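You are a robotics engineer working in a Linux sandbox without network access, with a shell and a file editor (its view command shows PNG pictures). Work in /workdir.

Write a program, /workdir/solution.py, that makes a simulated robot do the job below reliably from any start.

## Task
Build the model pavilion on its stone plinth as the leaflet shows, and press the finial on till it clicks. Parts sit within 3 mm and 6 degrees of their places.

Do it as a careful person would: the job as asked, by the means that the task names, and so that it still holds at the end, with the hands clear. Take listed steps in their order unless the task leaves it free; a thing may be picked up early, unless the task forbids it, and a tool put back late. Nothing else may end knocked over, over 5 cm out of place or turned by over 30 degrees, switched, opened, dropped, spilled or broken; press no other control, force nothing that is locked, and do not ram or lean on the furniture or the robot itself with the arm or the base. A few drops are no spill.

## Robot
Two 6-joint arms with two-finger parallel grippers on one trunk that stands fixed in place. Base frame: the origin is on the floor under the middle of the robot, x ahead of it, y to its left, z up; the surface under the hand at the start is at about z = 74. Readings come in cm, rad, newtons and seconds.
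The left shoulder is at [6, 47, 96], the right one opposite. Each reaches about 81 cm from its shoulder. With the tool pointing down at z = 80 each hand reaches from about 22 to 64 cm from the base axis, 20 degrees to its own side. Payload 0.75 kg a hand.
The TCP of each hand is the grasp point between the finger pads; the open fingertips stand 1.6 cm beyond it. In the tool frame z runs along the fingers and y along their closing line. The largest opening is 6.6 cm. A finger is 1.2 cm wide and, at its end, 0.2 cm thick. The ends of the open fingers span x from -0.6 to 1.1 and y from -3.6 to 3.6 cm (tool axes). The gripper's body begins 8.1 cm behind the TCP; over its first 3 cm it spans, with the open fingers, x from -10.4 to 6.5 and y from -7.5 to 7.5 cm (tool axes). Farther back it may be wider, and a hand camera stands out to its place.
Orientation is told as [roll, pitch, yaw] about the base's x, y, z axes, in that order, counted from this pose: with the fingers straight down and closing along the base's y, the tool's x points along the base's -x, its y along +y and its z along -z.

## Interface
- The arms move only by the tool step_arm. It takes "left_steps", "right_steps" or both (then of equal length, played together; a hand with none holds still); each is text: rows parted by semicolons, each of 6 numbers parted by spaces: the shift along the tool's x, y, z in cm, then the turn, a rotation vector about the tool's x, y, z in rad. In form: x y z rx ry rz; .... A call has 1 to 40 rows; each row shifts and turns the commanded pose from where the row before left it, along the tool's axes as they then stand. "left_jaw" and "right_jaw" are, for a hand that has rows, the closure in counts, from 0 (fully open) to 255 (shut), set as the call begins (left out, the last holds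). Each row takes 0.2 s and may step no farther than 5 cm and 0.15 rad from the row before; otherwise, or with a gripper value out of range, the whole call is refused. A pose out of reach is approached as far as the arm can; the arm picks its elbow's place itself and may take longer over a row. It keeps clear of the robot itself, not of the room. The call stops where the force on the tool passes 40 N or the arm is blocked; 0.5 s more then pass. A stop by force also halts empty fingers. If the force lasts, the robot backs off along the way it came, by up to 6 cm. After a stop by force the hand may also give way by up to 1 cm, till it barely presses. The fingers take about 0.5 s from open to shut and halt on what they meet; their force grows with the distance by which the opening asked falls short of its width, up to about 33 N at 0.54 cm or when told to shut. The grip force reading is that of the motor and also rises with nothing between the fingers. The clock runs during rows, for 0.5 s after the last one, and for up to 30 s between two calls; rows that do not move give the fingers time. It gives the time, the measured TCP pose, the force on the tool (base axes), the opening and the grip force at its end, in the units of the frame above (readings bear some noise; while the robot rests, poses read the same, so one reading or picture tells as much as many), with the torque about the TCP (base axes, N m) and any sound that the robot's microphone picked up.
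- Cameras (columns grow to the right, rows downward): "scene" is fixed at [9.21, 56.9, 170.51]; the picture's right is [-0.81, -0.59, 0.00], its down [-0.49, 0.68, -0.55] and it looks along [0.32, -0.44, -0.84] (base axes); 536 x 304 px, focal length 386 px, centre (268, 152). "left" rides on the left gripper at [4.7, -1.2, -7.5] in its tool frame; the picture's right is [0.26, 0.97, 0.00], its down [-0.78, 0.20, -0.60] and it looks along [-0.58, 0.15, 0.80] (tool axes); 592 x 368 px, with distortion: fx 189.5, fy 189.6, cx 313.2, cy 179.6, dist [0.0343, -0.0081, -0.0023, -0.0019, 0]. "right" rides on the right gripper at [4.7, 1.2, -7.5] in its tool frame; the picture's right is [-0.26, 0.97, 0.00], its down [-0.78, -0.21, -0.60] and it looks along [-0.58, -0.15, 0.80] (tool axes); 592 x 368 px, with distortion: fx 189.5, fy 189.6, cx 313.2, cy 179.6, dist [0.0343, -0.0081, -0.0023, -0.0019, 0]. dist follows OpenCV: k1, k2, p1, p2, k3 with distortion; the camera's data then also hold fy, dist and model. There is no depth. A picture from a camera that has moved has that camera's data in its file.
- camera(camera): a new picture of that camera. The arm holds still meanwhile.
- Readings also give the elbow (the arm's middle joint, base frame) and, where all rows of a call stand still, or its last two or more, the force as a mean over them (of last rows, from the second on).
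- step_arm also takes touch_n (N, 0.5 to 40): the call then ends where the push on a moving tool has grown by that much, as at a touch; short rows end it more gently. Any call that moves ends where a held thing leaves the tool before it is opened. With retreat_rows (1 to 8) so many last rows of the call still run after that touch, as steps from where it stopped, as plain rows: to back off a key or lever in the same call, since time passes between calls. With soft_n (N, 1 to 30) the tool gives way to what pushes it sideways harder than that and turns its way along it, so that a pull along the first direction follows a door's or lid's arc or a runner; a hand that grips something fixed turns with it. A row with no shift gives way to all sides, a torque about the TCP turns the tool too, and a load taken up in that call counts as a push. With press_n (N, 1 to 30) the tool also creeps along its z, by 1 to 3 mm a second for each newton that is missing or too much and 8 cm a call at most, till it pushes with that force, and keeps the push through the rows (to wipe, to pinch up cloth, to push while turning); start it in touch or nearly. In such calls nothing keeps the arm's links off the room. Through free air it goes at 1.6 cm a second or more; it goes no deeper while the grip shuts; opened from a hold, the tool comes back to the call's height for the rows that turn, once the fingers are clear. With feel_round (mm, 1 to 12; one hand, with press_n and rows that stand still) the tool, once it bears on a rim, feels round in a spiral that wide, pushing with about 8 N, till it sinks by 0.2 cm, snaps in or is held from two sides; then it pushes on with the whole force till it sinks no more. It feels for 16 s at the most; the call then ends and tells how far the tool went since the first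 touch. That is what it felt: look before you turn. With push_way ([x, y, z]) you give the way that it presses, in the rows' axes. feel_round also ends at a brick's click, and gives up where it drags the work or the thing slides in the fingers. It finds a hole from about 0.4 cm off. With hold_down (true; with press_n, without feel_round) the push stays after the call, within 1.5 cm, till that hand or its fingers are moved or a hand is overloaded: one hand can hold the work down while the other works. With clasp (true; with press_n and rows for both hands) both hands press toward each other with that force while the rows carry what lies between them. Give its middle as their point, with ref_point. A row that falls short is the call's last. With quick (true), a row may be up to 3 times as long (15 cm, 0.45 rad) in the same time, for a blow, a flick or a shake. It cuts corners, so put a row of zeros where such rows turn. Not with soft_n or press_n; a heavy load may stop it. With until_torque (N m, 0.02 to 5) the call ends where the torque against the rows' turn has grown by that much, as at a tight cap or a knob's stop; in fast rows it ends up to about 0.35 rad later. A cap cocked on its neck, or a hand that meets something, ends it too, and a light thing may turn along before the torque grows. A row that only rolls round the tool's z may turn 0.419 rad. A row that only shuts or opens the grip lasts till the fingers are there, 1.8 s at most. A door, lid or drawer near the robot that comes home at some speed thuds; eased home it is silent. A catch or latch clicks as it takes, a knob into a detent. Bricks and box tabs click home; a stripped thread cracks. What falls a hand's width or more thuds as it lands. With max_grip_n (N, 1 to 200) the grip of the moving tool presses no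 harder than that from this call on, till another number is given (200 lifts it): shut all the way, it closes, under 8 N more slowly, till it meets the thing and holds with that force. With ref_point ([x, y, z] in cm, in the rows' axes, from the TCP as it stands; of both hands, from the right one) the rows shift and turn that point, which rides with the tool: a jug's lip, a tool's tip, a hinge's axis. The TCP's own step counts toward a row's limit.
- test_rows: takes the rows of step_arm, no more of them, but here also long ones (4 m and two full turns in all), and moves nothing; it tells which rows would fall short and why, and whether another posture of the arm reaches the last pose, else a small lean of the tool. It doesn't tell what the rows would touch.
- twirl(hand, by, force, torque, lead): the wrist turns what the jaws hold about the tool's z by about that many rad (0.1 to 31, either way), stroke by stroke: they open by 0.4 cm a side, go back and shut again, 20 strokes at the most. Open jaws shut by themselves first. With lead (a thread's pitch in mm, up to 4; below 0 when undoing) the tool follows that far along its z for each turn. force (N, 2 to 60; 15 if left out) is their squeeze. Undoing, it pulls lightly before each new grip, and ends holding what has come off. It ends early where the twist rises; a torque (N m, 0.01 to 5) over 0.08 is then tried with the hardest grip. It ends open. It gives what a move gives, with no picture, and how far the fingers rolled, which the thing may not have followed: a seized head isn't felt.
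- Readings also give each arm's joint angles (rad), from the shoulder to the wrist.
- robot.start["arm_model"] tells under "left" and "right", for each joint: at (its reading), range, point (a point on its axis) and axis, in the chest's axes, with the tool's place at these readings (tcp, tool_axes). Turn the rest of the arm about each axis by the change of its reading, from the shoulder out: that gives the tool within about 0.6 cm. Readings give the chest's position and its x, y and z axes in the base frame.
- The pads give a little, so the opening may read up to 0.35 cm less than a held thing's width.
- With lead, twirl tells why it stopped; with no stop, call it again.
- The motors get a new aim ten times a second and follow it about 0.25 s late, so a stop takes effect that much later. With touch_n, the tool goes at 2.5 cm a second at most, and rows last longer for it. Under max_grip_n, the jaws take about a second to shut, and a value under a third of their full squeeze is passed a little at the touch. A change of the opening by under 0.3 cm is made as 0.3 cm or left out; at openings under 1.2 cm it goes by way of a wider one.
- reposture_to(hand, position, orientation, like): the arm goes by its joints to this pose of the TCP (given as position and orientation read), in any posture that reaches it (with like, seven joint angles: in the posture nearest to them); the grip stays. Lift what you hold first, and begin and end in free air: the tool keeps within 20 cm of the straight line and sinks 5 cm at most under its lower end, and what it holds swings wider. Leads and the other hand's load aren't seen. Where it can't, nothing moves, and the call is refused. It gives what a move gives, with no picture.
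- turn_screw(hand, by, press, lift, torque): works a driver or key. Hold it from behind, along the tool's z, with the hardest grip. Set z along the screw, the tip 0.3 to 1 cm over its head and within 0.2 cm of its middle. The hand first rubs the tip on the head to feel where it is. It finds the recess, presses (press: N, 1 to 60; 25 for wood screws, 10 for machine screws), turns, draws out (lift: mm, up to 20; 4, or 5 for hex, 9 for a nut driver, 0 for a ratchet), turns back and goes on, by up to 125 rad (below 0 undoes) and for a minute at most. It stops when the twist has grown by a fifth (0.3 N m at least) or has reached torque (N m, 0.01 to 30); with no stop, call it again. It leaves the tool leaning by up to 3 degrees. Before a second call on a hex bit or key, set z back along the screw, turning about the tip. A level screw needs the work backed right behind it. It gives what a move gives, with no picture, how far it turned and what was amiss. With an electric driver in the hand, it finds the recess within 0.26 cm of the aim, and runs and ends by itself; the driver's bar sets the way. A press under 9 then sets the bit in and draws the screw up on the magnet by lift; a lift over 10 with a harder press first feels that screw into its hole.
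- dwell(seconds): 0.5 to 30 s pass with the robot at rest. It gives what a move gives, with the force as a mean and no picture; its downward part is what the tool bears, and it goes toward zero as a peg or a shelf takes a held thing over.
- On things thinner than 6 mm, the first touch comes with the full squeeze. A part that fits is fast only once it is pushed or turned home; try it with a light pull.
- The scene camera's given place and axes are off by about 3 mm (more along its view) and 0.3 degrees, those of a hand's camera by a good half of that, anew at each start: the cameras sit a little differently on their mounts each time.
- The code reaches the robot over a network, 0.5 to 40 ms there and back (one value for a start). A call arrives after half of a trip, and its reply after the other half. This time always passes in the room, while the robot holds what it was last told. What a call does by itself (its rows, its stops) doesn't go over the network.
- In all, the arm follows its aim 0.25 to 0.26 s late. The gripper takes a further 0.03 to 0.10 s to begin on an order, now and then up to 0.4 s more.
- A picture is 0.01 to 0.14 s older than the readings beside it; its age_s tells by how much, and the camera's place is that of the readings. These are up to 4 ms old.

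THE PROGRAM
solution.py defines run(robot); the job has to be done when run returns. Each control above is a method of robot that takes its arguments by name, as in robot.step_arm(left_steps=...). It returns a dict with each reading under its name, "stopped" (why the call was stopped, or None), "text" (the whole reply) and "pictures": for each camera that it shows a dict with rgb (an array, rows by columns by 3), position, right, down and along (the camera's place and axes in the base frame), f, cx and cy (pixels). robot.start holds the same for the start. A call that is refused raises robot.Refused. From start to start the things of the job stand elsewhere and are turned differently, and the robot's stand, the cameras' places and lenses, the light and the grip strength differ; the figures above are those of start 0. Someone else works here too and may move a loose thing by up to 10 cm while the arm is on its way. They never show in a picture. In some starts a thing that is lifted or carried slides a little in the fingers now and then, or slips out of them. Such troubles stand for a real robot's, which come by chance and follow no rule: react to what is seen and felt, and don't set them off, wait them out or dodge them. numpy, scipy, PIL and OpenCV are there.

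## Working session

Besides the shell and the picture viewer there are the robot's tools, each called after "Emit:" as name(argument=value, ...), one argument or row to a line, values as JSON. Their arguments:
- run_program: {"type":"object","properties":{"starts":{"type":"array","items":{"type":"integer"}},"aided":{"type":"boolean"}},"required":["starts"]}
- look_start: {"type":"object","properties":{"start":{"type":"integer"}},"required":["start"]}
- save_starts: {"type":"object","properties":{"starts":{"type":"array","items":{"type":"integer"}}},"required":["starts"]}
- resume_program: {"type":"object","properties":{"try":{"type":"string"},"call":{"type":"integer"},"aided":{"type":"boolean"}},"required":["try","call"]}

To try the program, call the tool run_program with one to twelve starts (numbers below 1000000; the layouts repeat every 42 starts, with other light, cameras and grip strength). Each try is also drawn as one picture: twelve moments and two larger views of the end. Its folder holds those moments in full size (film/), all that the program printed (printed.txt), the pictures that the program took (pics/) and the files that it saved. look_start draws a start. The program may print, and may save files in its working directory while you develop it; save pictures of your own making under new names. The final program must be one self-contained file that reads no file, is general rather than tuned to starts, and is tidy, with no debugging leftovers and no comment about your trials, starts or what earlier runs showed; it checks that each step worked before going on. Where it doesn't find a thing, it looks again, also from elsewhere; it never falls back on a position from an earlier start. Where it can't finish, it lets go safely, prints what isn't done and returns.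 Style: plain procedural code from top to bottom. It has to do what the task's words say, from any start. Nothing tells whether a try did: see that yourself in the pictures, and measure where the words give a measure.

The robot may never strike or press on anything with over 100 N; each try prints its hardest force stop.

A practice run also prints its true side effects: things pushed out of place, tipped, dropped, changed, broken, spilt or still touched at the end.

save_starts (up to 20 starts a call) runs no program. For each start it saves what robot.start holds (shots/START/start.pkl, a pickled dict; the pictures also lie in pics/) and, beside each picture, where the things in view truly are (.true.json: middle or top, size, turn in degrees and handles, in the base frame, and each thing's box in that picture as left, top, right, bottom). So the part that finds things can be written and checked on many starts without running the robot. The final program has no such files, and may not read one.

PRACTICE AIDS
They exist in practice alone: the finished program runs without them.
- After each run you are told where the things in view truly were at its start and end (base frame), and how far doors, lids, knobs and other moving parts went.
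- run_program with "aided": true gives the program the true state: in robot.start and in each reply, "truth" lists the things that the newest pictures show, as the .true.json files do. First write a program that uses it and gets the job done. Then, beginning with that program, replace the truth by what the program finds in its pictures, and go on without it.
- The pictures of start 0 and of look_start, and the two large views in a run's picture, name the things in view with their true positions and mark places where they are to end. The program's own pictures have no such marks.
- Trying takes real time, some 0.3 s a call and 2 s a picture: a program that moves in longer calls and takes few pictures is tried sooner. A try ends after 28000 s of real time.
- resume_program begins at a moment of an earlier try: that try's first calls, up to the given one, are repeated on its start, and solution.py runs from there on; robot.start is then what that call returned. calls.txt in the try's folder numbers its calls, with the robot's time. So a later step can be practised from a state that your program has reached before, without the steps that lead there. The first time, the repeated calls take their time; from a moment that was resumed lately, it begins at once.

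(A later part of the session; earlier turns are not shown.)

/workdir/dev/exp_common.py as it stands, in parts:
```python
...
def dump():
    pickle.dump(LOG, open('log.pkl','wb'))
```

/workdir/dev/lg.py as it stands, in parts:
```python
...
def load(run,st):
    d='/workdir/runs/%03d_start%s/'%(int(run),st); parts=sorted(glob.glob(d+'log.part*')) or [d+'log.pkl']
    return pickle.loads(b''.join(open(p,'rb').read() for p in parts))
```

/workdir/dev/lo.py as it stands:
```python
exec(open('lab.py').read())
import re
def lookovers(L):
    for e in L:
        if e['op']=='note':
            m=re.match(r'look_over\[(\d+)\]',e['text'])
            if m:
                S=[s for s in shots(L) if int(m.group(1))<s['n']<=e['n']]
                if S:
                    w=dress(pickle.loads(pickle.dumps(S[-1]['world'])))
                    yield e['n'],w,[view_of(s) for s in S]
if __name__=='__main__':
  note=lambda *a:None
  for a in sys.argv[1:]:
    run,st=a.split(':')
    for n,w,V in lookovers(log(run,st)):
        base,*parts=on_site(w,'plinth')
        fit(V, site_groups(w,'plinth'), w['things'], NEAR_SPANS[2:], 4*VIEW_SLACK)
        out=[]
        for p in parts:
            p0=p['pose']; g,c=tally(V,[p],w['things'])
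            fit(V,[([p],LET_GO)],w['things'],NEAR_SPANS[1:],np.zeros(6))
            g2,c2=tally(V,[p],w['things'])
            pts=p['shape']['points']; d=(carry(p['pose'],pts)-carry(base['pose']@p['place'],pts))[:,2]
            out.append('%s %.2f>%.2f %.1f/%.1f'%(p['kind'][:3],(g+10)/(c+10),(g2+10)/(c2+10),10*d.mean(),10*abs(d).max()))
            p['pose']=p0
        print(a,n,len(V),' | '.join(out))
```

```bash
cd /workdir; sed -n '/^def creep/,$p;' src/50_motion.py | head -120; grep -n '^def ' src/50_motion.py
```

```text
def creep(world, arm, frame, step, weights):
    """Moves a frame by a small step, as nearly as a mere shift of the command can.

    A turn of the command scatters far more than a shift. So the shift is chosen whose outcome,
    with each joint's friction and scatter, comes nearest to the step by these weights.
    """
    draws = world['random'].normal(size=(10, 1, 6)) * 1.3 * SCATTER
    best, effects = arm['command'], joint_effects(arm, frame)
    for reach in 0.5, 0.2, 0.07:
        commands = shift(world['random'].uniform(-reach, reach, (600, 3))) @ best
        leads = backward(commands) - arm['joints'] - arm['sag'] + np.r_[draws, -draws]
        misses = ((leads - np.clip(leads, -arm['lag'], arm['lag'])) @ effects - step) @ weights
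        best = commands[(length(misses.mean(0)) ** 2 + 0.2 * misses[..., :2].var(0).sum(1)).argmin()]
    return play(world, arm, [best])


def ease_off(world, arm, friction, rows=1):
    """Takes the load off an arm that may have touched something, and puts back what was known of its friction."""
    arm.update(friction)
    slack = arm['joints'] + arm['sag']
    play(world, arm, forward(np.linspace(backward(arm['command']), slack, rows + 1)[1:]))


def shove(world, arm, frame, shifts, forces):
    """Moves a frame riding on the tool through these shifts from where it is, bearing on with these forces."""
    friction, effects = friction_of(arm), joint_effects(arm, frame)
    turns = shifts @ inverse(effects)[:3]
    leads = turns + np.clip(turns / 0.002, -1, 1) * arm['lag'] + forces @ effects[:, :3].T / STIFFNESS
    play(world, arm, forward(arm['joints'] + arm['sag'] + leads), 1)
    ease_off(world, arm, friction)


def bear_on(world, arm, frame, way, distance):
    """Forces a frame riding on the tool one way, ever harder, till it has gone that far, strays or a held part clicks."""
    friction, start = friction_of(arm), tool_pose(arm) @ frame
    force, gone, trim = 4, 0.0, np.zeros(6)
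    while force < 38 and gone < distance and 'clicked' not in (arm['held'] or ()):
        astray, effects = difference(shift(gone * way) @ start, tool_pose(arm) @ frame), joint_effects(arm, frame)
        turns = astray @ inverse(effects)
        trim += 0.5 * turns
        lead = friction['sag'] + turns + trim + force * effects[:, :3] @ way / STIFFNESS
        if length(astray[:3]) > 0.8 or not play(world, arm, [forward(arm['joints'] + lead)], 1):
            break
        before, gone = gone, (tool_pose(arm) @ frame - start)[:3, 3] @ way
        note('  press', force, gone, astray * [10, 10, 10, 1000, 1000, 1000])
        force += 3 * (gone - before < 0.25)
    ease_off(world, arm, friction, 5)


def park(world, arm):
    if np.abs(arm['joints'] - DRAWN_IN).max() > 0.1:
        travel(world, arm, DRAWN_IN, alone=False)


def view_from(world, arm, joints):
    """What is known of a hand camera's view before its picture is taken."""
    view = dict(arm['lens'], pose=tool_pose(arm, joints) @ camera_mount(arm['hand'], arm['errors']))
    return dict(view, hand=arm['hand'], joints=joints, blind=silhouette(view, arm_things(arm, joints)[:2]),
                blockers=arm_things(other_arm(world, arm)))


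def look(world, arm):
    picture = world['robot'].camera(camera=arm['hand'])['pictures'][arm['hand']]
    return view_from(world, arm, arm['joints']) | colours_in(picture)


def vantages(world, arm, target, near, far, things):
    """Postures, clear of things, from which a hand's camera sees target at a distance between near and far."""
    draw = world['random'].uniform([-2, 0, -2.2, -0.5, -0.6, near], [2, 1.6, 2.2, 0.5, -0.35, far], (1200, 6))
    heading, tilt, twist, across, down, distance = draw.T
    toward = target - SHOULDER[arm['hand']]
    tools = spin(Z, np.arctan2(toward[1], toward[0]) + heading) @ spin(Y, np.pi - tilt) @ spin(Z, twist)
    rays = unit(np.c_[across, down, np.ones(len(draw))]) * distance[:, None]
    tools[:, :3, 3] = target - carry(tools @ CAMERA_MOUNT[arm['hand']], rays[:, None])[:, 0]
    joints = joints_for(arm, tools[(tools @ CAMERA_MOUNT[arm['hand']])[:, 2, 3] - target[2] > 0.35 * distance])
    joints = joints[strain(joints) < 1.2]
    return joints[arm_room(arm, joints, things, 3) > 2.5]


16:def strain(joints, grace=0.0):
22:def other_arm(world, arm):
26:def surroundings(world, arm):
31:def hand_room(tools, opening, things, far=5.0):
36:def arm_room(arm, joints, things, far=5.0):
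46:def take_readings(world, reply):
59:def lose(world, part):
71:def play(world, arm, poses, still=0, opening=None):
98:def learn_friction(arm, before):
114:def friction_of(arm):
119:def usual_sag(joints):
124:def anchor(world, arm):
135:def path_through(postures, pace=1.0):
149:def retreats(arm, joints):
157:def route(world, arm, goal):
186:def travel(world, arm, goal, opening=None, alone=True):
204:def glide(world, arm, goal, tolerance=0.5, opening=None):
224:def joint_effects(arm, frame):
230:def poise(world, arm, frame, step, weights):
238:def creep(world, arm, frame, step, weights):
254:def ease_off(world, arm, friction, rows=1):
261:def shove(world, arm, frame, shifts, forces):
270:def bear_on(world, arm, frame, way, distance):
287:def park(world, arm):
292:def view_from(world, arm, joints):
299:def look(world, arm):
304:def vantages(world, arm, target, near, far, things):
```

```bash
cd /workdir; sed -n '46,134p' src/50_motion.py; cd dev; cat > lf.py <<'E'
import sys,glob,re,collections,pickle
import lg, numpy as np
R=[]
for run in sys.argv[1:]:
  for d in sorted(glob.glob('/workdir/runs/%s_start*'%run)):
    st=d.split('start')[-1]
    try: L=lg.load(run,st)
    except Exception as e: continue
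    rows=[]; last=None; pend=[]
    for e in L:
        if e['op']=='step_arm' and 'reply' in e:
            h='left' if 'left_steps' in e['kw'] else 'right'; last=e['reply'][h+'_ft_force']
        if e['op']!='note': continue
        t=e['text']
        m=re.match(r'\s+lower \[(.*)\] (\w+) (\S+)',t)
        if m: rows.append([*map(float,m.group(1).split()),m.group(2)=='True',float(m.group(3)),*last])
        m=re.match(r'lower\[\d+\] \w+ \[(.*?)\] (\S+) (\S+)',t)
        if m:
            pend.append(dict(run=run,st=st,n=e['n'],leeway=m.group(1),rim=float(m.group(2)),floor=float(m.group(3)),rows=np.array(rows))); rows=[]
        m=re.match(r'fill\[\d+\] (.*)@ ->',t)
        if m:
            for p in pend: p['kind']=m.group(1)
            R+=pend; pend=[]
pickle.dump(R,open('/tmp/lowers.pkl','wb')); print(len(R))
E
python3 lf.py 034 035 036 037 041
```

```text
def take_readings(world, reply):
    """Notes where the arms and the parts in their hands are, and whether such a part is heard to click."""
    for hand, arm in world['arms'].items():
        pose = shift(reply[hand + '_position'] - SHOULDER[hand])
        pose[:3, :3] = Rotation.from_euler('xyz', reply[hand + '_orientation']).as_matrix() * [-1, 1, -1]
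        arm.update(joints=backward(pose), width=reply[hand + '_width'], angles=reply[hand + '_joint angles'],
                   force=length(reply[hand + '_ft_force']))
        if arm['held']:
            arm['held']['pose'] = tool_pose(arm) @ arm['grip']
            if re.search('heard.*(click|snap)', reply['text']):
                arm['held']['clicked'] = True


def lose(world, part):
    """Notes that a part is not where it was thought to be."""
    world['things'] = without(world['things'], part)
    world['lost'] = without(world['lost'], part) + [part]
    if part.get('site') == 'rack':
        del part['site']
    for arm in world['arms'].values():
        if arm['held'] is part:
            arm['held'] = None
            raise Slipped


def play(world, arm, poses, still=0, opening=None):
    """Sends an arm's command through poses, told relative to its shoulder; tells whether all rows ran."""
    hand, poses = arm['hand'], list(poses) or [arm['command']]
    poses += poses[-1:] * still
    jaw = {} if opening is None else {hand + '_jaw': int(np.clip(255 * (1 - opening / WIDE_OPEN), 0, 255))}
    for first in range(0, len(poses), 40):
        rows, before = [], dict(arm)
        for pose in poses[first:first + 40]:
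            step = difference(inverse(arm['command']) @ pose, np.eye(4))
            step /= max(1, length(step[:3]) / 4.9, length(step[3:]) / 0.148)
            row = np.r_[step[:3].round(2), step[3:].round(3)]
            arm['command'] = arm['command'] @ nudged(np.eye(4), row)
            rows.append(' '.join(f'{value:.3f}' for value in row))
        reply = world['robot'].step_arm(**{hand + '_steps': '; '.join(rows)}, **jaw)
        take_readings(world, reply)
        halted = reply['stopped'] or 'approached as far as' in reply['text']
        if halted:
            arm['command'], arm['sag'] = forward(arm['joints']), usual_sag(arm['joints'])
        for holder in world['arms'].values():
            if holder['held'] and holder['width'] < 0.15:
                lose(world, holder['held'])
        if halted:
            return False
        learn_friction(arm, before)
    return True


def learn_friction(arm, before):
    """Learns from a move how far the command must lead each joint: by sag, and by lag either way to move it."""
    step = difference(arm['command'], before['command'])
    upset = 4 * (length(step[3:]) > 0.004) + 0.5 * length(step[:3]) + 10 * length(step[3:])
    doubt = arm['doubt'] + SCATTER[:, None, None] ** 2 * np.diag([upset, 0.02 * upset])
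    lead, moved = backward(arm['command']) - arm['joints'] - arm['sag'], arm['joints'] - before['joints']
    sure = np.delete(np.not_equal(arm['angles'], before['angles']), 2) & (np.abs(moved) > 0.7 * SCATTER)
    way = np.where(sure, np.sign(moved), np.sign(lead) * (np.abs(lead) > arm['lag']))
    rows = np.c_[np.abs(way), way]
    spread = np.einsum('jab,jb->ja', doubt, rows)
    gain = spread / ((spread * rows).sum(1) + SCATTER ** 2)[:, None]
    surprise = lead + way * (SCATTER * ~sure - arm['lag'])
    arm.update(sag=arm['sag'] + gain[:, 0] * surprise, doubt=doubt - gain[:, :, None] * spread[:, None],
               lag=np.clip(arm['lag'] + gain[:, 1] * surprise, 0.5 * USUAL_LAG, 1.8 * USUAL_LAG))


def friction_of(arm):
    """What has been learnt of an arm's joints, to be put back after moves that would teach it wrongly."""
    return {name: arm[name] for name in ('sag', 'lag', 'doubt')}


def usual_sag(joints):
    """How far the command has to lead the joints to bear the arm's weight."""
    return np.array([0, -0.009 * (np.sin(joints[1] + ELBOW_OFFSET) + np.sin(joints[1] + joints[2])), -0.005, 0, 0, 0])


def anchor(world, arm):
    """Tells the robot the commanded pose outright, since rows only add to it."""
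    pose = shift(SHOULDER[arm['hand']]) @ arm['command']
    orientation = Rotation.from_matrix(pose[:3, :3] * [-1, 1, -1]).as_euler('xyz')
    try:
        take_readings(world, world['robot'].reposture_to(hand=arm['hand'], position=pose[:3, 3].tolist(),
                                                         orientation=orientation.tolist(), like=arm['angles']))
    except world['robot'].Refused:
        pass


1195
```

```bash
cd /workdir/dev; cat > lf2.py <<'E'
import pickle,numpy as np,collections
R=pickle.load(open('/tmp/lowers.pkl','rb'))
G=collections.defaultdict(list)
for p in R:
    r=p['rows']
    if len(r)<3: continue
    z=-r[:,2]/10; over=z-p['rim']; desc=r[:,6]>0
    step=np.where(over<-0.15,np.clip(z-p['floor']+0.05,.15,.3),np.where(desc,0.17,-np.clip(0.25-over,-.17,.2)))
    s=0;S=[]
    for k in range(len(r)-1):
        s=max(0,s+step[k]-(z[k]-z[k+1])) if over[k]<0.15 else 0; S.append(s)
    # largest shortfall that was followed by a further 2.5 mm of descent
    useful=max([0]+[S[k] for k in range(len(S)) if z[k+1]-z[-1]>0.25])
    fz=r[:,10]
    usef=max([0]+[fz[k] for k in range(len(S)) if z[k+1]-z[-1]>0.25])
    G[p['kind']+' '+p['leeway']].append((max(S),useful,fz.max(),usef,p['run'],p['st'],p['n']))
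for k,v in G.items():
    a=np.array([x[:4] for x in v]); print(k,len(v),'short',np.percentile(a[:,0],[50,90,99]).round(2),'useful',np.percentile(a[:,1],[50,90,97,99]).round(2),'fz',np.percentile(a[:,2],[50,90,99]).round(1),'usefulfz',np.percentile(a[:,3],[50,90,99]).round(1))
    if 'beam' in k: print('   ',[(round(x[0],2),round(x[1],2),x[2],*x[4:]) for x in sorted(v,key=lambda x:-x[2])[:6]])
E
python3 lf2.py | sed 's/np.float64//g'
```

```text
table 0.06 0.06 9.   66 short [0.37 2.27 2.68] useful [0.2  2.27 2.63 2.68] fz [ 4.6  9.7 11.9] usefulfz [ 3.4  9.3 11.9]
railing 0.2  0.04 0.03 201 short [0.14 0.44 0.95] useful [0.   0.2  0.29 0.42] fz [3.5 5.9 8.6] usefulfz [3.  3.9 4.9]
column 0.04 0.04 9.   274 short [0.36 0.69 1.32] useful [0.17 0.43 0.61 1.02] fz [4.2 6.5 8.7] usefulfz [2.9 4.2 6.2]
beam 0.1  0.1  0.02 112 short [0.23 0.57 1.08] useful [0.1  0.37 0.6  0.76] fz [2.9 4.8 6.4] usefulfz [2.4 4.  4.8]
    [((0.23), (0.16), (7.1), '037', '56', 638), ((0.3), 0, (6.5), '036', '48', 546), ((0.02), 0, (5.5), '041', '105', 921), ((0.25), 0, (5.3), '036', '53', 609), ((0.41), (0.25), (5.1), '034', '24', 792), ((0.07), (0.07), (5.1), '037', '58', 681)]
beam 0.04 0.12 0.02 149 short [0.13 0.42 0.83] useful [0.   0.2  0.36 0.47] fz [2.5 4.5 5.5] usefulfz [1.9 3.6 4.7]
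    [((0.32), 0, (6.2), '037', '63', 777), ((0.61), (0.17), (5.8), '034', '22', 794), (0, 0, (5.1), '036', '19', 885), ((0.35), 0, (5.1), '037', '56', 846), ((0.59), (0.37), (4.9), '036', '45', 852), ((0.3), (0.2), (4.9), '037', '56', 883)]
beam 0.04 0.15 0.04 157 short [0.8  1.71 2.43] useful [0.09 0.54 0.73 0.99] fz [ 6.2 10.4 12.8] usefulfz [1.2 4.3 8.4]
    [((2.0), (0.34), (13.5), '034', '27', 780), ((2.42), (0.42), (13.3), '041', '103', 954), ((0.84), (0.07), (12.4), '035', '18', 849), ((2.44), (1.14), (12.3), '041', '104', 841), ((0.72), (0.11), (11.7), '036', '42', 728), ((1.96), (0.53), (11.7), '041', '100', 833)]
large roof 0.07 0.07 0.02 54 short [0.21 0.75 1.07] useful [0.05 0.19 0.24 0.4 ] fz [1.2 2.7 5.7] usefulfz [0.5 1.4 2. ]
lantern 0.04 0.04 0.02 56 short [0.26 0.63 0.89] useful [0.05 0.23 0.42 0.55] fz [3.2 4.8 6.8] usefulfz [2.2 2.8 3.2]
small roof 0.05 0.05 0.02 65 short [0.3  0.57 1.12] useful [0.06 0.31 0.44 0.57] fz [ 2.8  6.8 10.3] usefulfz [2.2 3.  7. ]
finial 0.06 0.06 9.   60 short [0.65 1.04 1.43] useful [0.11 0.3  0.56 0.71] fz [4.9 6.5 7.2] usefulfz [2.8 3.5 4.2]
```

```bash
cd /workdir; sed -n '/^def tool_costs/,$p' src/70_grasps.py; cd dev; python3 n.py 041 100 999 1500 'reopen|pick_up|plan_for|move_on|seat|nudge|height|fill|set_aside|lose' | cut -c1-150 | head -40
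```

```text
def tool_costs(arm, tools, openings, things, grace=0.0):
    """How awkward it is to bring a tool to these poses and back; infinite where an arm cannot.

    With grace, the margins that are kept in planning may be used up.
    """
    costs = strain(joints_for(arm, tools), grace)
    room = np.where(np.isfinite(costs), 1.0, -1.0)
    openings = np.broadcast_to(openings, room.shape)
    for stage in tools, tools @ BACKED_OFF, tools @ shift(-3 * Z), shift(3 * Z) @ tools:
        able = room > -3 * grace
        joints, empty = joints_for(arm, stage[able]), dict(arm, width=openings[able], held=None)
        room[able] = np.minimum(room[able], np.where(strain(joints, grace) < np.inf, arm_room(empty, joints, things, 1), -1))
    costs = costs + 0.4 * (1 - room) + 2 * np.maximum(-room, 0) + 0.3 * np.maximum(tools[..., 2, 0], 0)
    return np.where(room > -3 * grace, costs, np.inf)


def hold_costs(arm, kind, poses, grasps, things, grace=0.0):
    """How awkward it is to take or leave a part in these poses with these grasps."""
    return tool_costs(arm, poses @ grasps, opening_for(kind, grasps), things, grace)


def pick_costs(world, arm, part, grasps):
    """The cost of taking a part from where it lies with each of these grasps; it is high where only grace allows it."""
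    things = [ROOM] + without(world['things'], part)
    strict, lenient = (hold_costs(arm, part['kind'], part['pose'], grasps, things, grace) for grace in (0, GRACE))
    return np.minimum(strict, lenient + GRACE_COST)


def wobble(grasps):
    """How readily a part turns in these grasps when it is pushed from below."""
    pads = carry(grasps, PAD[None])[..., 0, :]
    return (length(pads[..., :2]) / 3.2) ** 2 + 0.05 * pads[..., 2]


def place_costs(arm, kind, goal, grasps, things, grace=0.0):
    """The cost of putting a part at its goal, for each of its symmetries and each grasp.

    It is less where the part stays clear of the hand's camera, and its foot within that camera's picture.
    """
    cameras = grasps @ CAMERA_MOUNT[arm['hand']]
    camera_gap = gaps(cameras[:, :3, 3], [make_thing(kind, UPRIGHT)])
    foot_row = project(dict(arm['lens'], pose=np.eye(4)), inverse(cameras)[:, :3, 3])[0][:, 1]
    return (3 * hold_costs(arm, kind, goal @ symmetries(kind)[:, None], grasps, things, grace)
            + wobble(grasps) + 0.2 * (6 - camera_gap) + 1.3 * ramp(-foot_row, -30, 60))


def meeting_costs(kind, grasp):
    """For each symmetry and grasp of a part: how near a second hand comes to the one that holds it."""
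    own, radii = hand_balls(opening_for(kind, grasp))
    theirs = carry(symmetries(kind)[:, None] @ grasps_of(kind), hand_balls(opening_for(kind, grasps_of(kind)))[0])
    room = np.array([(cdist(each.reshape(-1, 3), carry(grasp, own)) - radii).min(1) for each in theirs])
    room = (room.reshape(theirs.shape[:-1]) - radii).min(-1)
    cost = HANDOVER_COST * (1 if kind in ('railing', 'column', 'beam') else 3)
    return np.where(room > 0.6, cost + 0.5 * ramp(-room, -2.5, -0.6), np.inf)


@functools.cache
def handover_costs(kind):
    return np.array([meeting_costs(kind, grasp).min(0) for grasp in grasps_of(kind)])


def stops_for(world, kind, turns, things):
    """Poses on free parts of the table in which a part, resting in these ways, can be put down."""
    spots = np.array([[x, y, TABLE_Z + 1] for x in range(22, 62, 2) for y in range(-50, 51, 2)], float)
    stops = []
    for rest in rests(kind, turns):
        reach = length(carry(rest, SHAPES[kind]['points'])[:, :2]).max()
        room = np.minimum(gaps(spots, without(things, ROOM), 25), gaps(spots + 8 * Z, [ROOM], 25) + reach / 2) - reach
        room = np.minimum(room, spots[:, 0] - world['front'] - reach / 2 - 3)
        cramped = 100 * (room < 1) + 3 * np.maximum(5 - room, 0)
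        chosen = [spots[(length(spots[:, :2] - wish) + cramped).argmin()] for wish in ([33, 0], [46, 28], [46, -28])]
        count = PINCHES[kind][1] if abs(rest[2, 2]) > 0.9 else 1
        yaws = spin(Z, np.arange(0, 2 * np.pi / count - 0.01, np.pi / 6))
        stops += [shift(spot * [1, 1, 0]) @ yaw @ rest for spot in chosen for yaw in yaws]
    return np.array(stops)


def plan_for(world, parts, goal, whim):
    """The cheapest way to get one of these parts to its goal; whim is a random cost that varies the choice.

    'onward' tells for each hand and grasp what the rest of the way costs, and 'stops' with 'stop costs'
    the same for poses on the table. Handovers and stops are only weighed where they may pay.
    """
    parts = [part for part in parts if part['kind'] == 'beam' and part['pose'][2, 2] * goal[2, 2] > 0.5] or parts
    kind, arms = parts[0]['kind'], world['arms']
    grasps = grasps_of(kind)
    variants = symmetries(kind)[:, None] @ grasps
    things = [ROOM] + without(world['things'], *parts[:len(parts) == 1])
    onward = {hand: place_costs(arms[hand], kind, goal, grasps, things).min(0) for hand in HANDS}
    picks = [(part, hand, pick_costs(world, arms[hand], part, variants) + world['random'].uniform(0, whim, variants.shape[:2]))
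             for part in parts for hand in HANDS]
    plan = {'onward': onward, 'stops': np.zeros((0, 4, 4)), 'stop costs': np.zeros(0)}
    for bound in HANDOVER_COST + min(costs.min() for costs in onward.values()) + 0.3, 2 * STOP_COST, GRACE_COST:
        part, hand, costs = min(((part, hand, costs + onward[hand]) for part, hand, costs in picks),
                                key=lambda pick: pick[2].min())
        plan.update(part=part, arm=arms[hand], grasp=variants.reshape(-1, 4, 4)[costs.argmin()], cost=costs.min())
        if plan['cost'] < bound:
            return plan
        if bound == 2 * STOP_COST:
            turns = [shift(-goal[:3, 3]) @ goal]
            turns += [turn for turn in RESTING[kind][1:] if turn[2, 2] > part['pose'][2, 2] - 0.4]
            plan['stops'] = stops_for(world, kind, turns, things)
            holds = {hand: np.array([hold_costs(arms[hand], kind, stop, variants, things).min(0) for stop in plan['stops']])
                     for hand in HANDS}
        for hand in HANDS * 2:
            if len(plan['stops']):
                plan['stop costs'] = (STOP_COST * (3 if kind in ('railing', 'column') else 1)
                                      + np.min([holds[each] + onward[each] for each in HANDS], (0, 2)))
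                onward[hand] = np.minimum(onward[hand], (holds[hand] + plan['stop costs'][:, None]).min(0))
            onward[hand] = np.minimum(onward[hand], (handover_costs(kind) + onward[OTHER[hand]]).min(1))
    return plan


1023 reopen[974] beam@[53.5 -5.6 85.8] -> None 4.4s
1023 lose[1023] beam@[42.2 -7.1 86.7] -> None 0.0s
1071 reopen[1023] beam@[42.4 -6.9 86.7] -> None 4.7s
1071 nudge[1071] beam@[ 48.6 -11.7 85.2] beam@ -> False 0.0s
1071 plan_for[1071] [4] 0.00 -> plan(0.98 right beam@[ 48.6 -11.7 85.2]) 0.2s
1078 close_on[1074] right beam@[ 48.8 -11.7 85.2] -> True 0.0s
1080 pick_up[1071] plan(0.98 right beam@[ 48.7 -11.7 88.3]) -> True 0.1s
1080  move_on [0.94 inf inf]
1092  height 1.91 [ 0.26 -0.51 18.75 -4.81 5.86 -15.83 ]
1107  height 1.75 [ 0.00 1.22 16.91 6.49 -11.38 26.95]
1107  height 1.75 [ 0.00 1.22 16.91 6.49 -11.38 26.95]
1107  height 1.75 [ 0.00 1.22 16.91 6.49 -11.38 26.95]
1111  height 1.77 [-0.10 0.82 17.43 -2.68 4.58 -6.87 ]
1121  height 1.82 [ 0.08 0.85 18.25 -9.08 -1.41 7.88]
1121  height 1.82 [ 0.08 0.85 18.25 -9.08 -1.41 7.88]
1121  height 1.82 [ 0.08 0.85 18.25 -9.08 -1.41 7.88]
1124  height 1.85 [ 0.36 -1.17 18.51 3.79 0.39 -2.49]
1140  height 1.72 [ -1.19 2.07 16.36 32.05 -10.32 6.31]
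1140  height 1.72 [ -1.19 2.07 16.36 32.05 -10.32 6.31]
1140  height 1.72 [ -1.19 2.07 16.36 32.05 -10.32 6.31]
1143  height 1.72 [-0.48 -1.10 17.17 3.84 0.96 -2.94]
1153  height 1.84 [ -0.68 2.42 17.15 10.87 -21.93 17.53]
1153  height 1.84 [ -0.68 2.42 17.15 10.87 -21.93 17.53]
1153  height 1.84 [ -0.68 2.42 17.15 10.87 -21.93 17.53]
1159  height 1.67 [ 0.26 0.59 16.57 7.88 3.83 -7.86]
1169  height 1.71 [ 0.62 -0.75 16.87 -0.75 5.33 -8.73]
1169  height 1.71 [ 0.62 -0.75 16.87 -0.75 5.33 -8.73]
1169  height 1.71 [ 0.62 -0.75 16.87 -0.75 5.33 -8.73]
1173  height 1.67 [ 0.51 -0.60 16.75 3.35 1.15 -0.15]
1184  height 1.79 [ -0.20 1.50 16.88 8.14 -17.69 -0.21 ]
1184  height 1.79 [ -0.20 1.50 16.88 8.14 -17.69 -0.21 ]
1184  height 1.79 [ -0.20 1.50 16.88 8.14 -17.69 -0.21 ]
1188  height 1.65 [ 0.88 -0.89 16.32 2.25 -4.35 9.31]
1199  height 1.65 [ 0.24 0.02 16.16 20.85 -3.77 12.51]
1199  height 1.65 [ 0.24 0.02 16.16 20.85 -3.77 12.51]
1199  height 1.65 [ 0.24 0.02 16.16 20.85 -3.77 12.51]
1202  height 1.66 [ 0.17 0.37 16.44 -1.78 2.48 -6.46]
1219  height 1.74 [ 0.31 0.68 16.12 23.28 -20.06 -10.02 ]
1219  height 1.74 [ 0.31 0.68 16.12 23.28 -20.06 -10.02 ]
1219  height 1.74 [ 0.31 0.68 16.12 23.28 -20.06 -10.02 ]
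```

```bash
cd /workdir/dev; A=$(ls -d ../runs/03[4567]_start* ../runs/041_start* | sed 's/.*\///; s/_start/:/'); echo $A | tr ' ' '\n' | awk 'NR%2==0' > /tmp/a1; echo $A | tr ' ' '\n' | awk 'NR%2==1' > /tmp/a2; (timeout 570 python3 lo.py $(cat /tmp/a1) > /tmp/lo1.txt 2>&1 &) ; timeout 570 python3 -u lo.py $(cat /tmp/a2) > /tmp/lo2.txt 2>&1; wc -l /tmp/lo?.txt
```

```text
   49 /tmp/lo1.txt
   59 /tmp/lo2.txt
  108 total
```

```bash
cd /workdir/dev; cat > lo2.py <<'E'
import re,glob,collections,numpy as np
K=collections.defaultdict(list)
for f in glob.glob('/tmp/lo?.txt'):
    for l in open(f):
        h=l.split()[:3]; P=re.findall(r'(\w{3}) (\S+)>(\S+) (\S+)/(\S+)',l)
        top={8:('col','rai','tab'),12:('bea',),13:('lar',),14:('lan',),15:('sma',),16:('fin',)}.get(len(P),())
        for k,a,b,m,x in P: K[k,k in top].append((float(x),float(m),float(a),float(b),h[0],h[1]))
for k,v in sorted(K.items()):
    print(k,len(v),'all',[x[0] for x in sorted(v)[-4:]],'improved',sorted(x for x in v if x[3]>x[2]+0.05)[-3:])
E
python3 lo2.py; top -b -n1 | head -12
```

```text
('bea', False) 280 all [4.4, 5.5, 6.9, 7.2] improved [(4.2, 0.5, 0.32, 0.53, '037:58', '1376'), (4.4, 0.8, 0.56, 0.71, '037:58', '1376'), (7.2, 4.0, 0.14, 0.23, '037:58', '1497')]
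('bea', True) 72 all [1.7, 1.9, 12.5, 13.2] improved [(12.5, 4.7, 0.27, 0.86, '041:100', '881'), (13.2, 5.1, 0.42, 0.68, '041:100', '881')]
('col', False) 352 all [2.6, 3.0, 3.7, 3.9] improved [(0.3, -0.2, 0.71, 0.87, '037:58', '1800'), (0.3, -0.2, 0.77, 0.84, '037:61', '955'), (0.7, -0.2, 0.9, 0.97, '037:56', '1085')]
('col', True) 84 all [0.5, 0.5, 0.6, 0.7] improved []
('fin', True) 17 all [1.0, 1.2, 1.4, 4.4] improved [(4.4, 3.9, 0.33, 0.54, '037:58', '1800')]
('lan', False) 36 all [3.9, 4.7, 4.8, 5.2] improved [(1.8, -1.6, 0.52, 0.6, '037:79', '1320'), (3.1, -2.9, 0.56, 0.71, '037:61', '1391'), (3.9, 3.5, 0.28, 0.38, '037:58', '1376')]
('lan', True) 17 all [0.6, 0.7, 0.8, 4.5] improved []
('lar', False) 53 all [4.5, 5.9, 7.0, 7.1] improved [(4.2, 3.0, 0.47, 0.67, '037:58', '1376')]
('lar', True) 17 all [0.9, 0.9, 0.9, 1.0] improved []
('rai', False) 264 all [5.4, 5.9, 7.6, 8.3] improved [(5.9, 3.1, 0.85, 0.95, '037:52', '1575'), (7.6, 3.6, 0.58, 0.67, '041:86', '1046'), (8.3, 4.2, 0.44, 0.66, '041:86', '983')]
('rai', True) 63 all [0.8, 0.9, 1.2, 7.4] improved [(0.5, -0.1, 0.73, 0.85, '037:61', '594'), (0.7, 0.1, 0.59, 0.88, '037:60', '617'), (7.4, 3.4, 0.54, 0.68, '041:86', '608')]
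('sma', False) 17 all [0.6, 0.7, 0.7, 6.5] improved [(6.5, 4.3, 0.71, 0.85, '037:58', '1800')]
('sma', True) 19 all [0.7, 3.8, 5.8, 6.4] improved [(3.8, 1.9, 0.31, 0.37, '037:58', '1376'), (5.8, 4.2, 0.3, 0.68, '037:58', '1497'), (6.4, 3.5, 0.51, 0.84, '037:58', '1725')]
('tab', False) 88 all [9.0, 9.2, 9.3, 9.4] improved [(6.6, 4.4, 0.58, 0.64, '037:56', '1230'), (7.9, 7.2, 0.54, 0.68, '041:104', '1069'), (8.6, 7.9, 0.56, 0.66, '037:56', '1085')]
('tab', True) 21 all [0.5, 0.5, 0.6, 0.6] improved []
top - 04:54:02 up  8:33,  0 users,  load average: 1.89, 1.23, 0.86
Tasks: 82 total, 2 running, 80 sleep, 0 d-sleep, 0 stopped, 0 zombie
%Cpu(s): 47.6 us,  2.4 sy,  0.0 ni, 47.6 id,  0.0 wa,  0.0 hi,  0.0 si,  2.4 st 
MiB Mem :   3984.7 total,   1438.0 free,    693.5 used,   2120.5 buff/cache     
MiB Swap:      0.0 total,      0.0 free,      0.0 used.   3291.2 avail Mem 

  PID USER      PR  NI    VIRT    RES    SHR S  %CPU  %MEM     TIME+ COMMAND
 9372 agent     20   0  656300 344372  55944 R  94.2   8.4   3:44.64 python3.13
    1 root      10 -10   66160  14328  10124 S   0.0   0.4   3:12.18 process_a+
    2 root      20   0       0      0      0 S   0.0   0.0   0:00.00 kthreadd
    3 root      20   0       0      0      0 S   0.0   0.0   0:00.00 pool_work+
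    4 root       0 -20       0      0      0 I   0.0   0.0   0:00.00 kworker/R+
```

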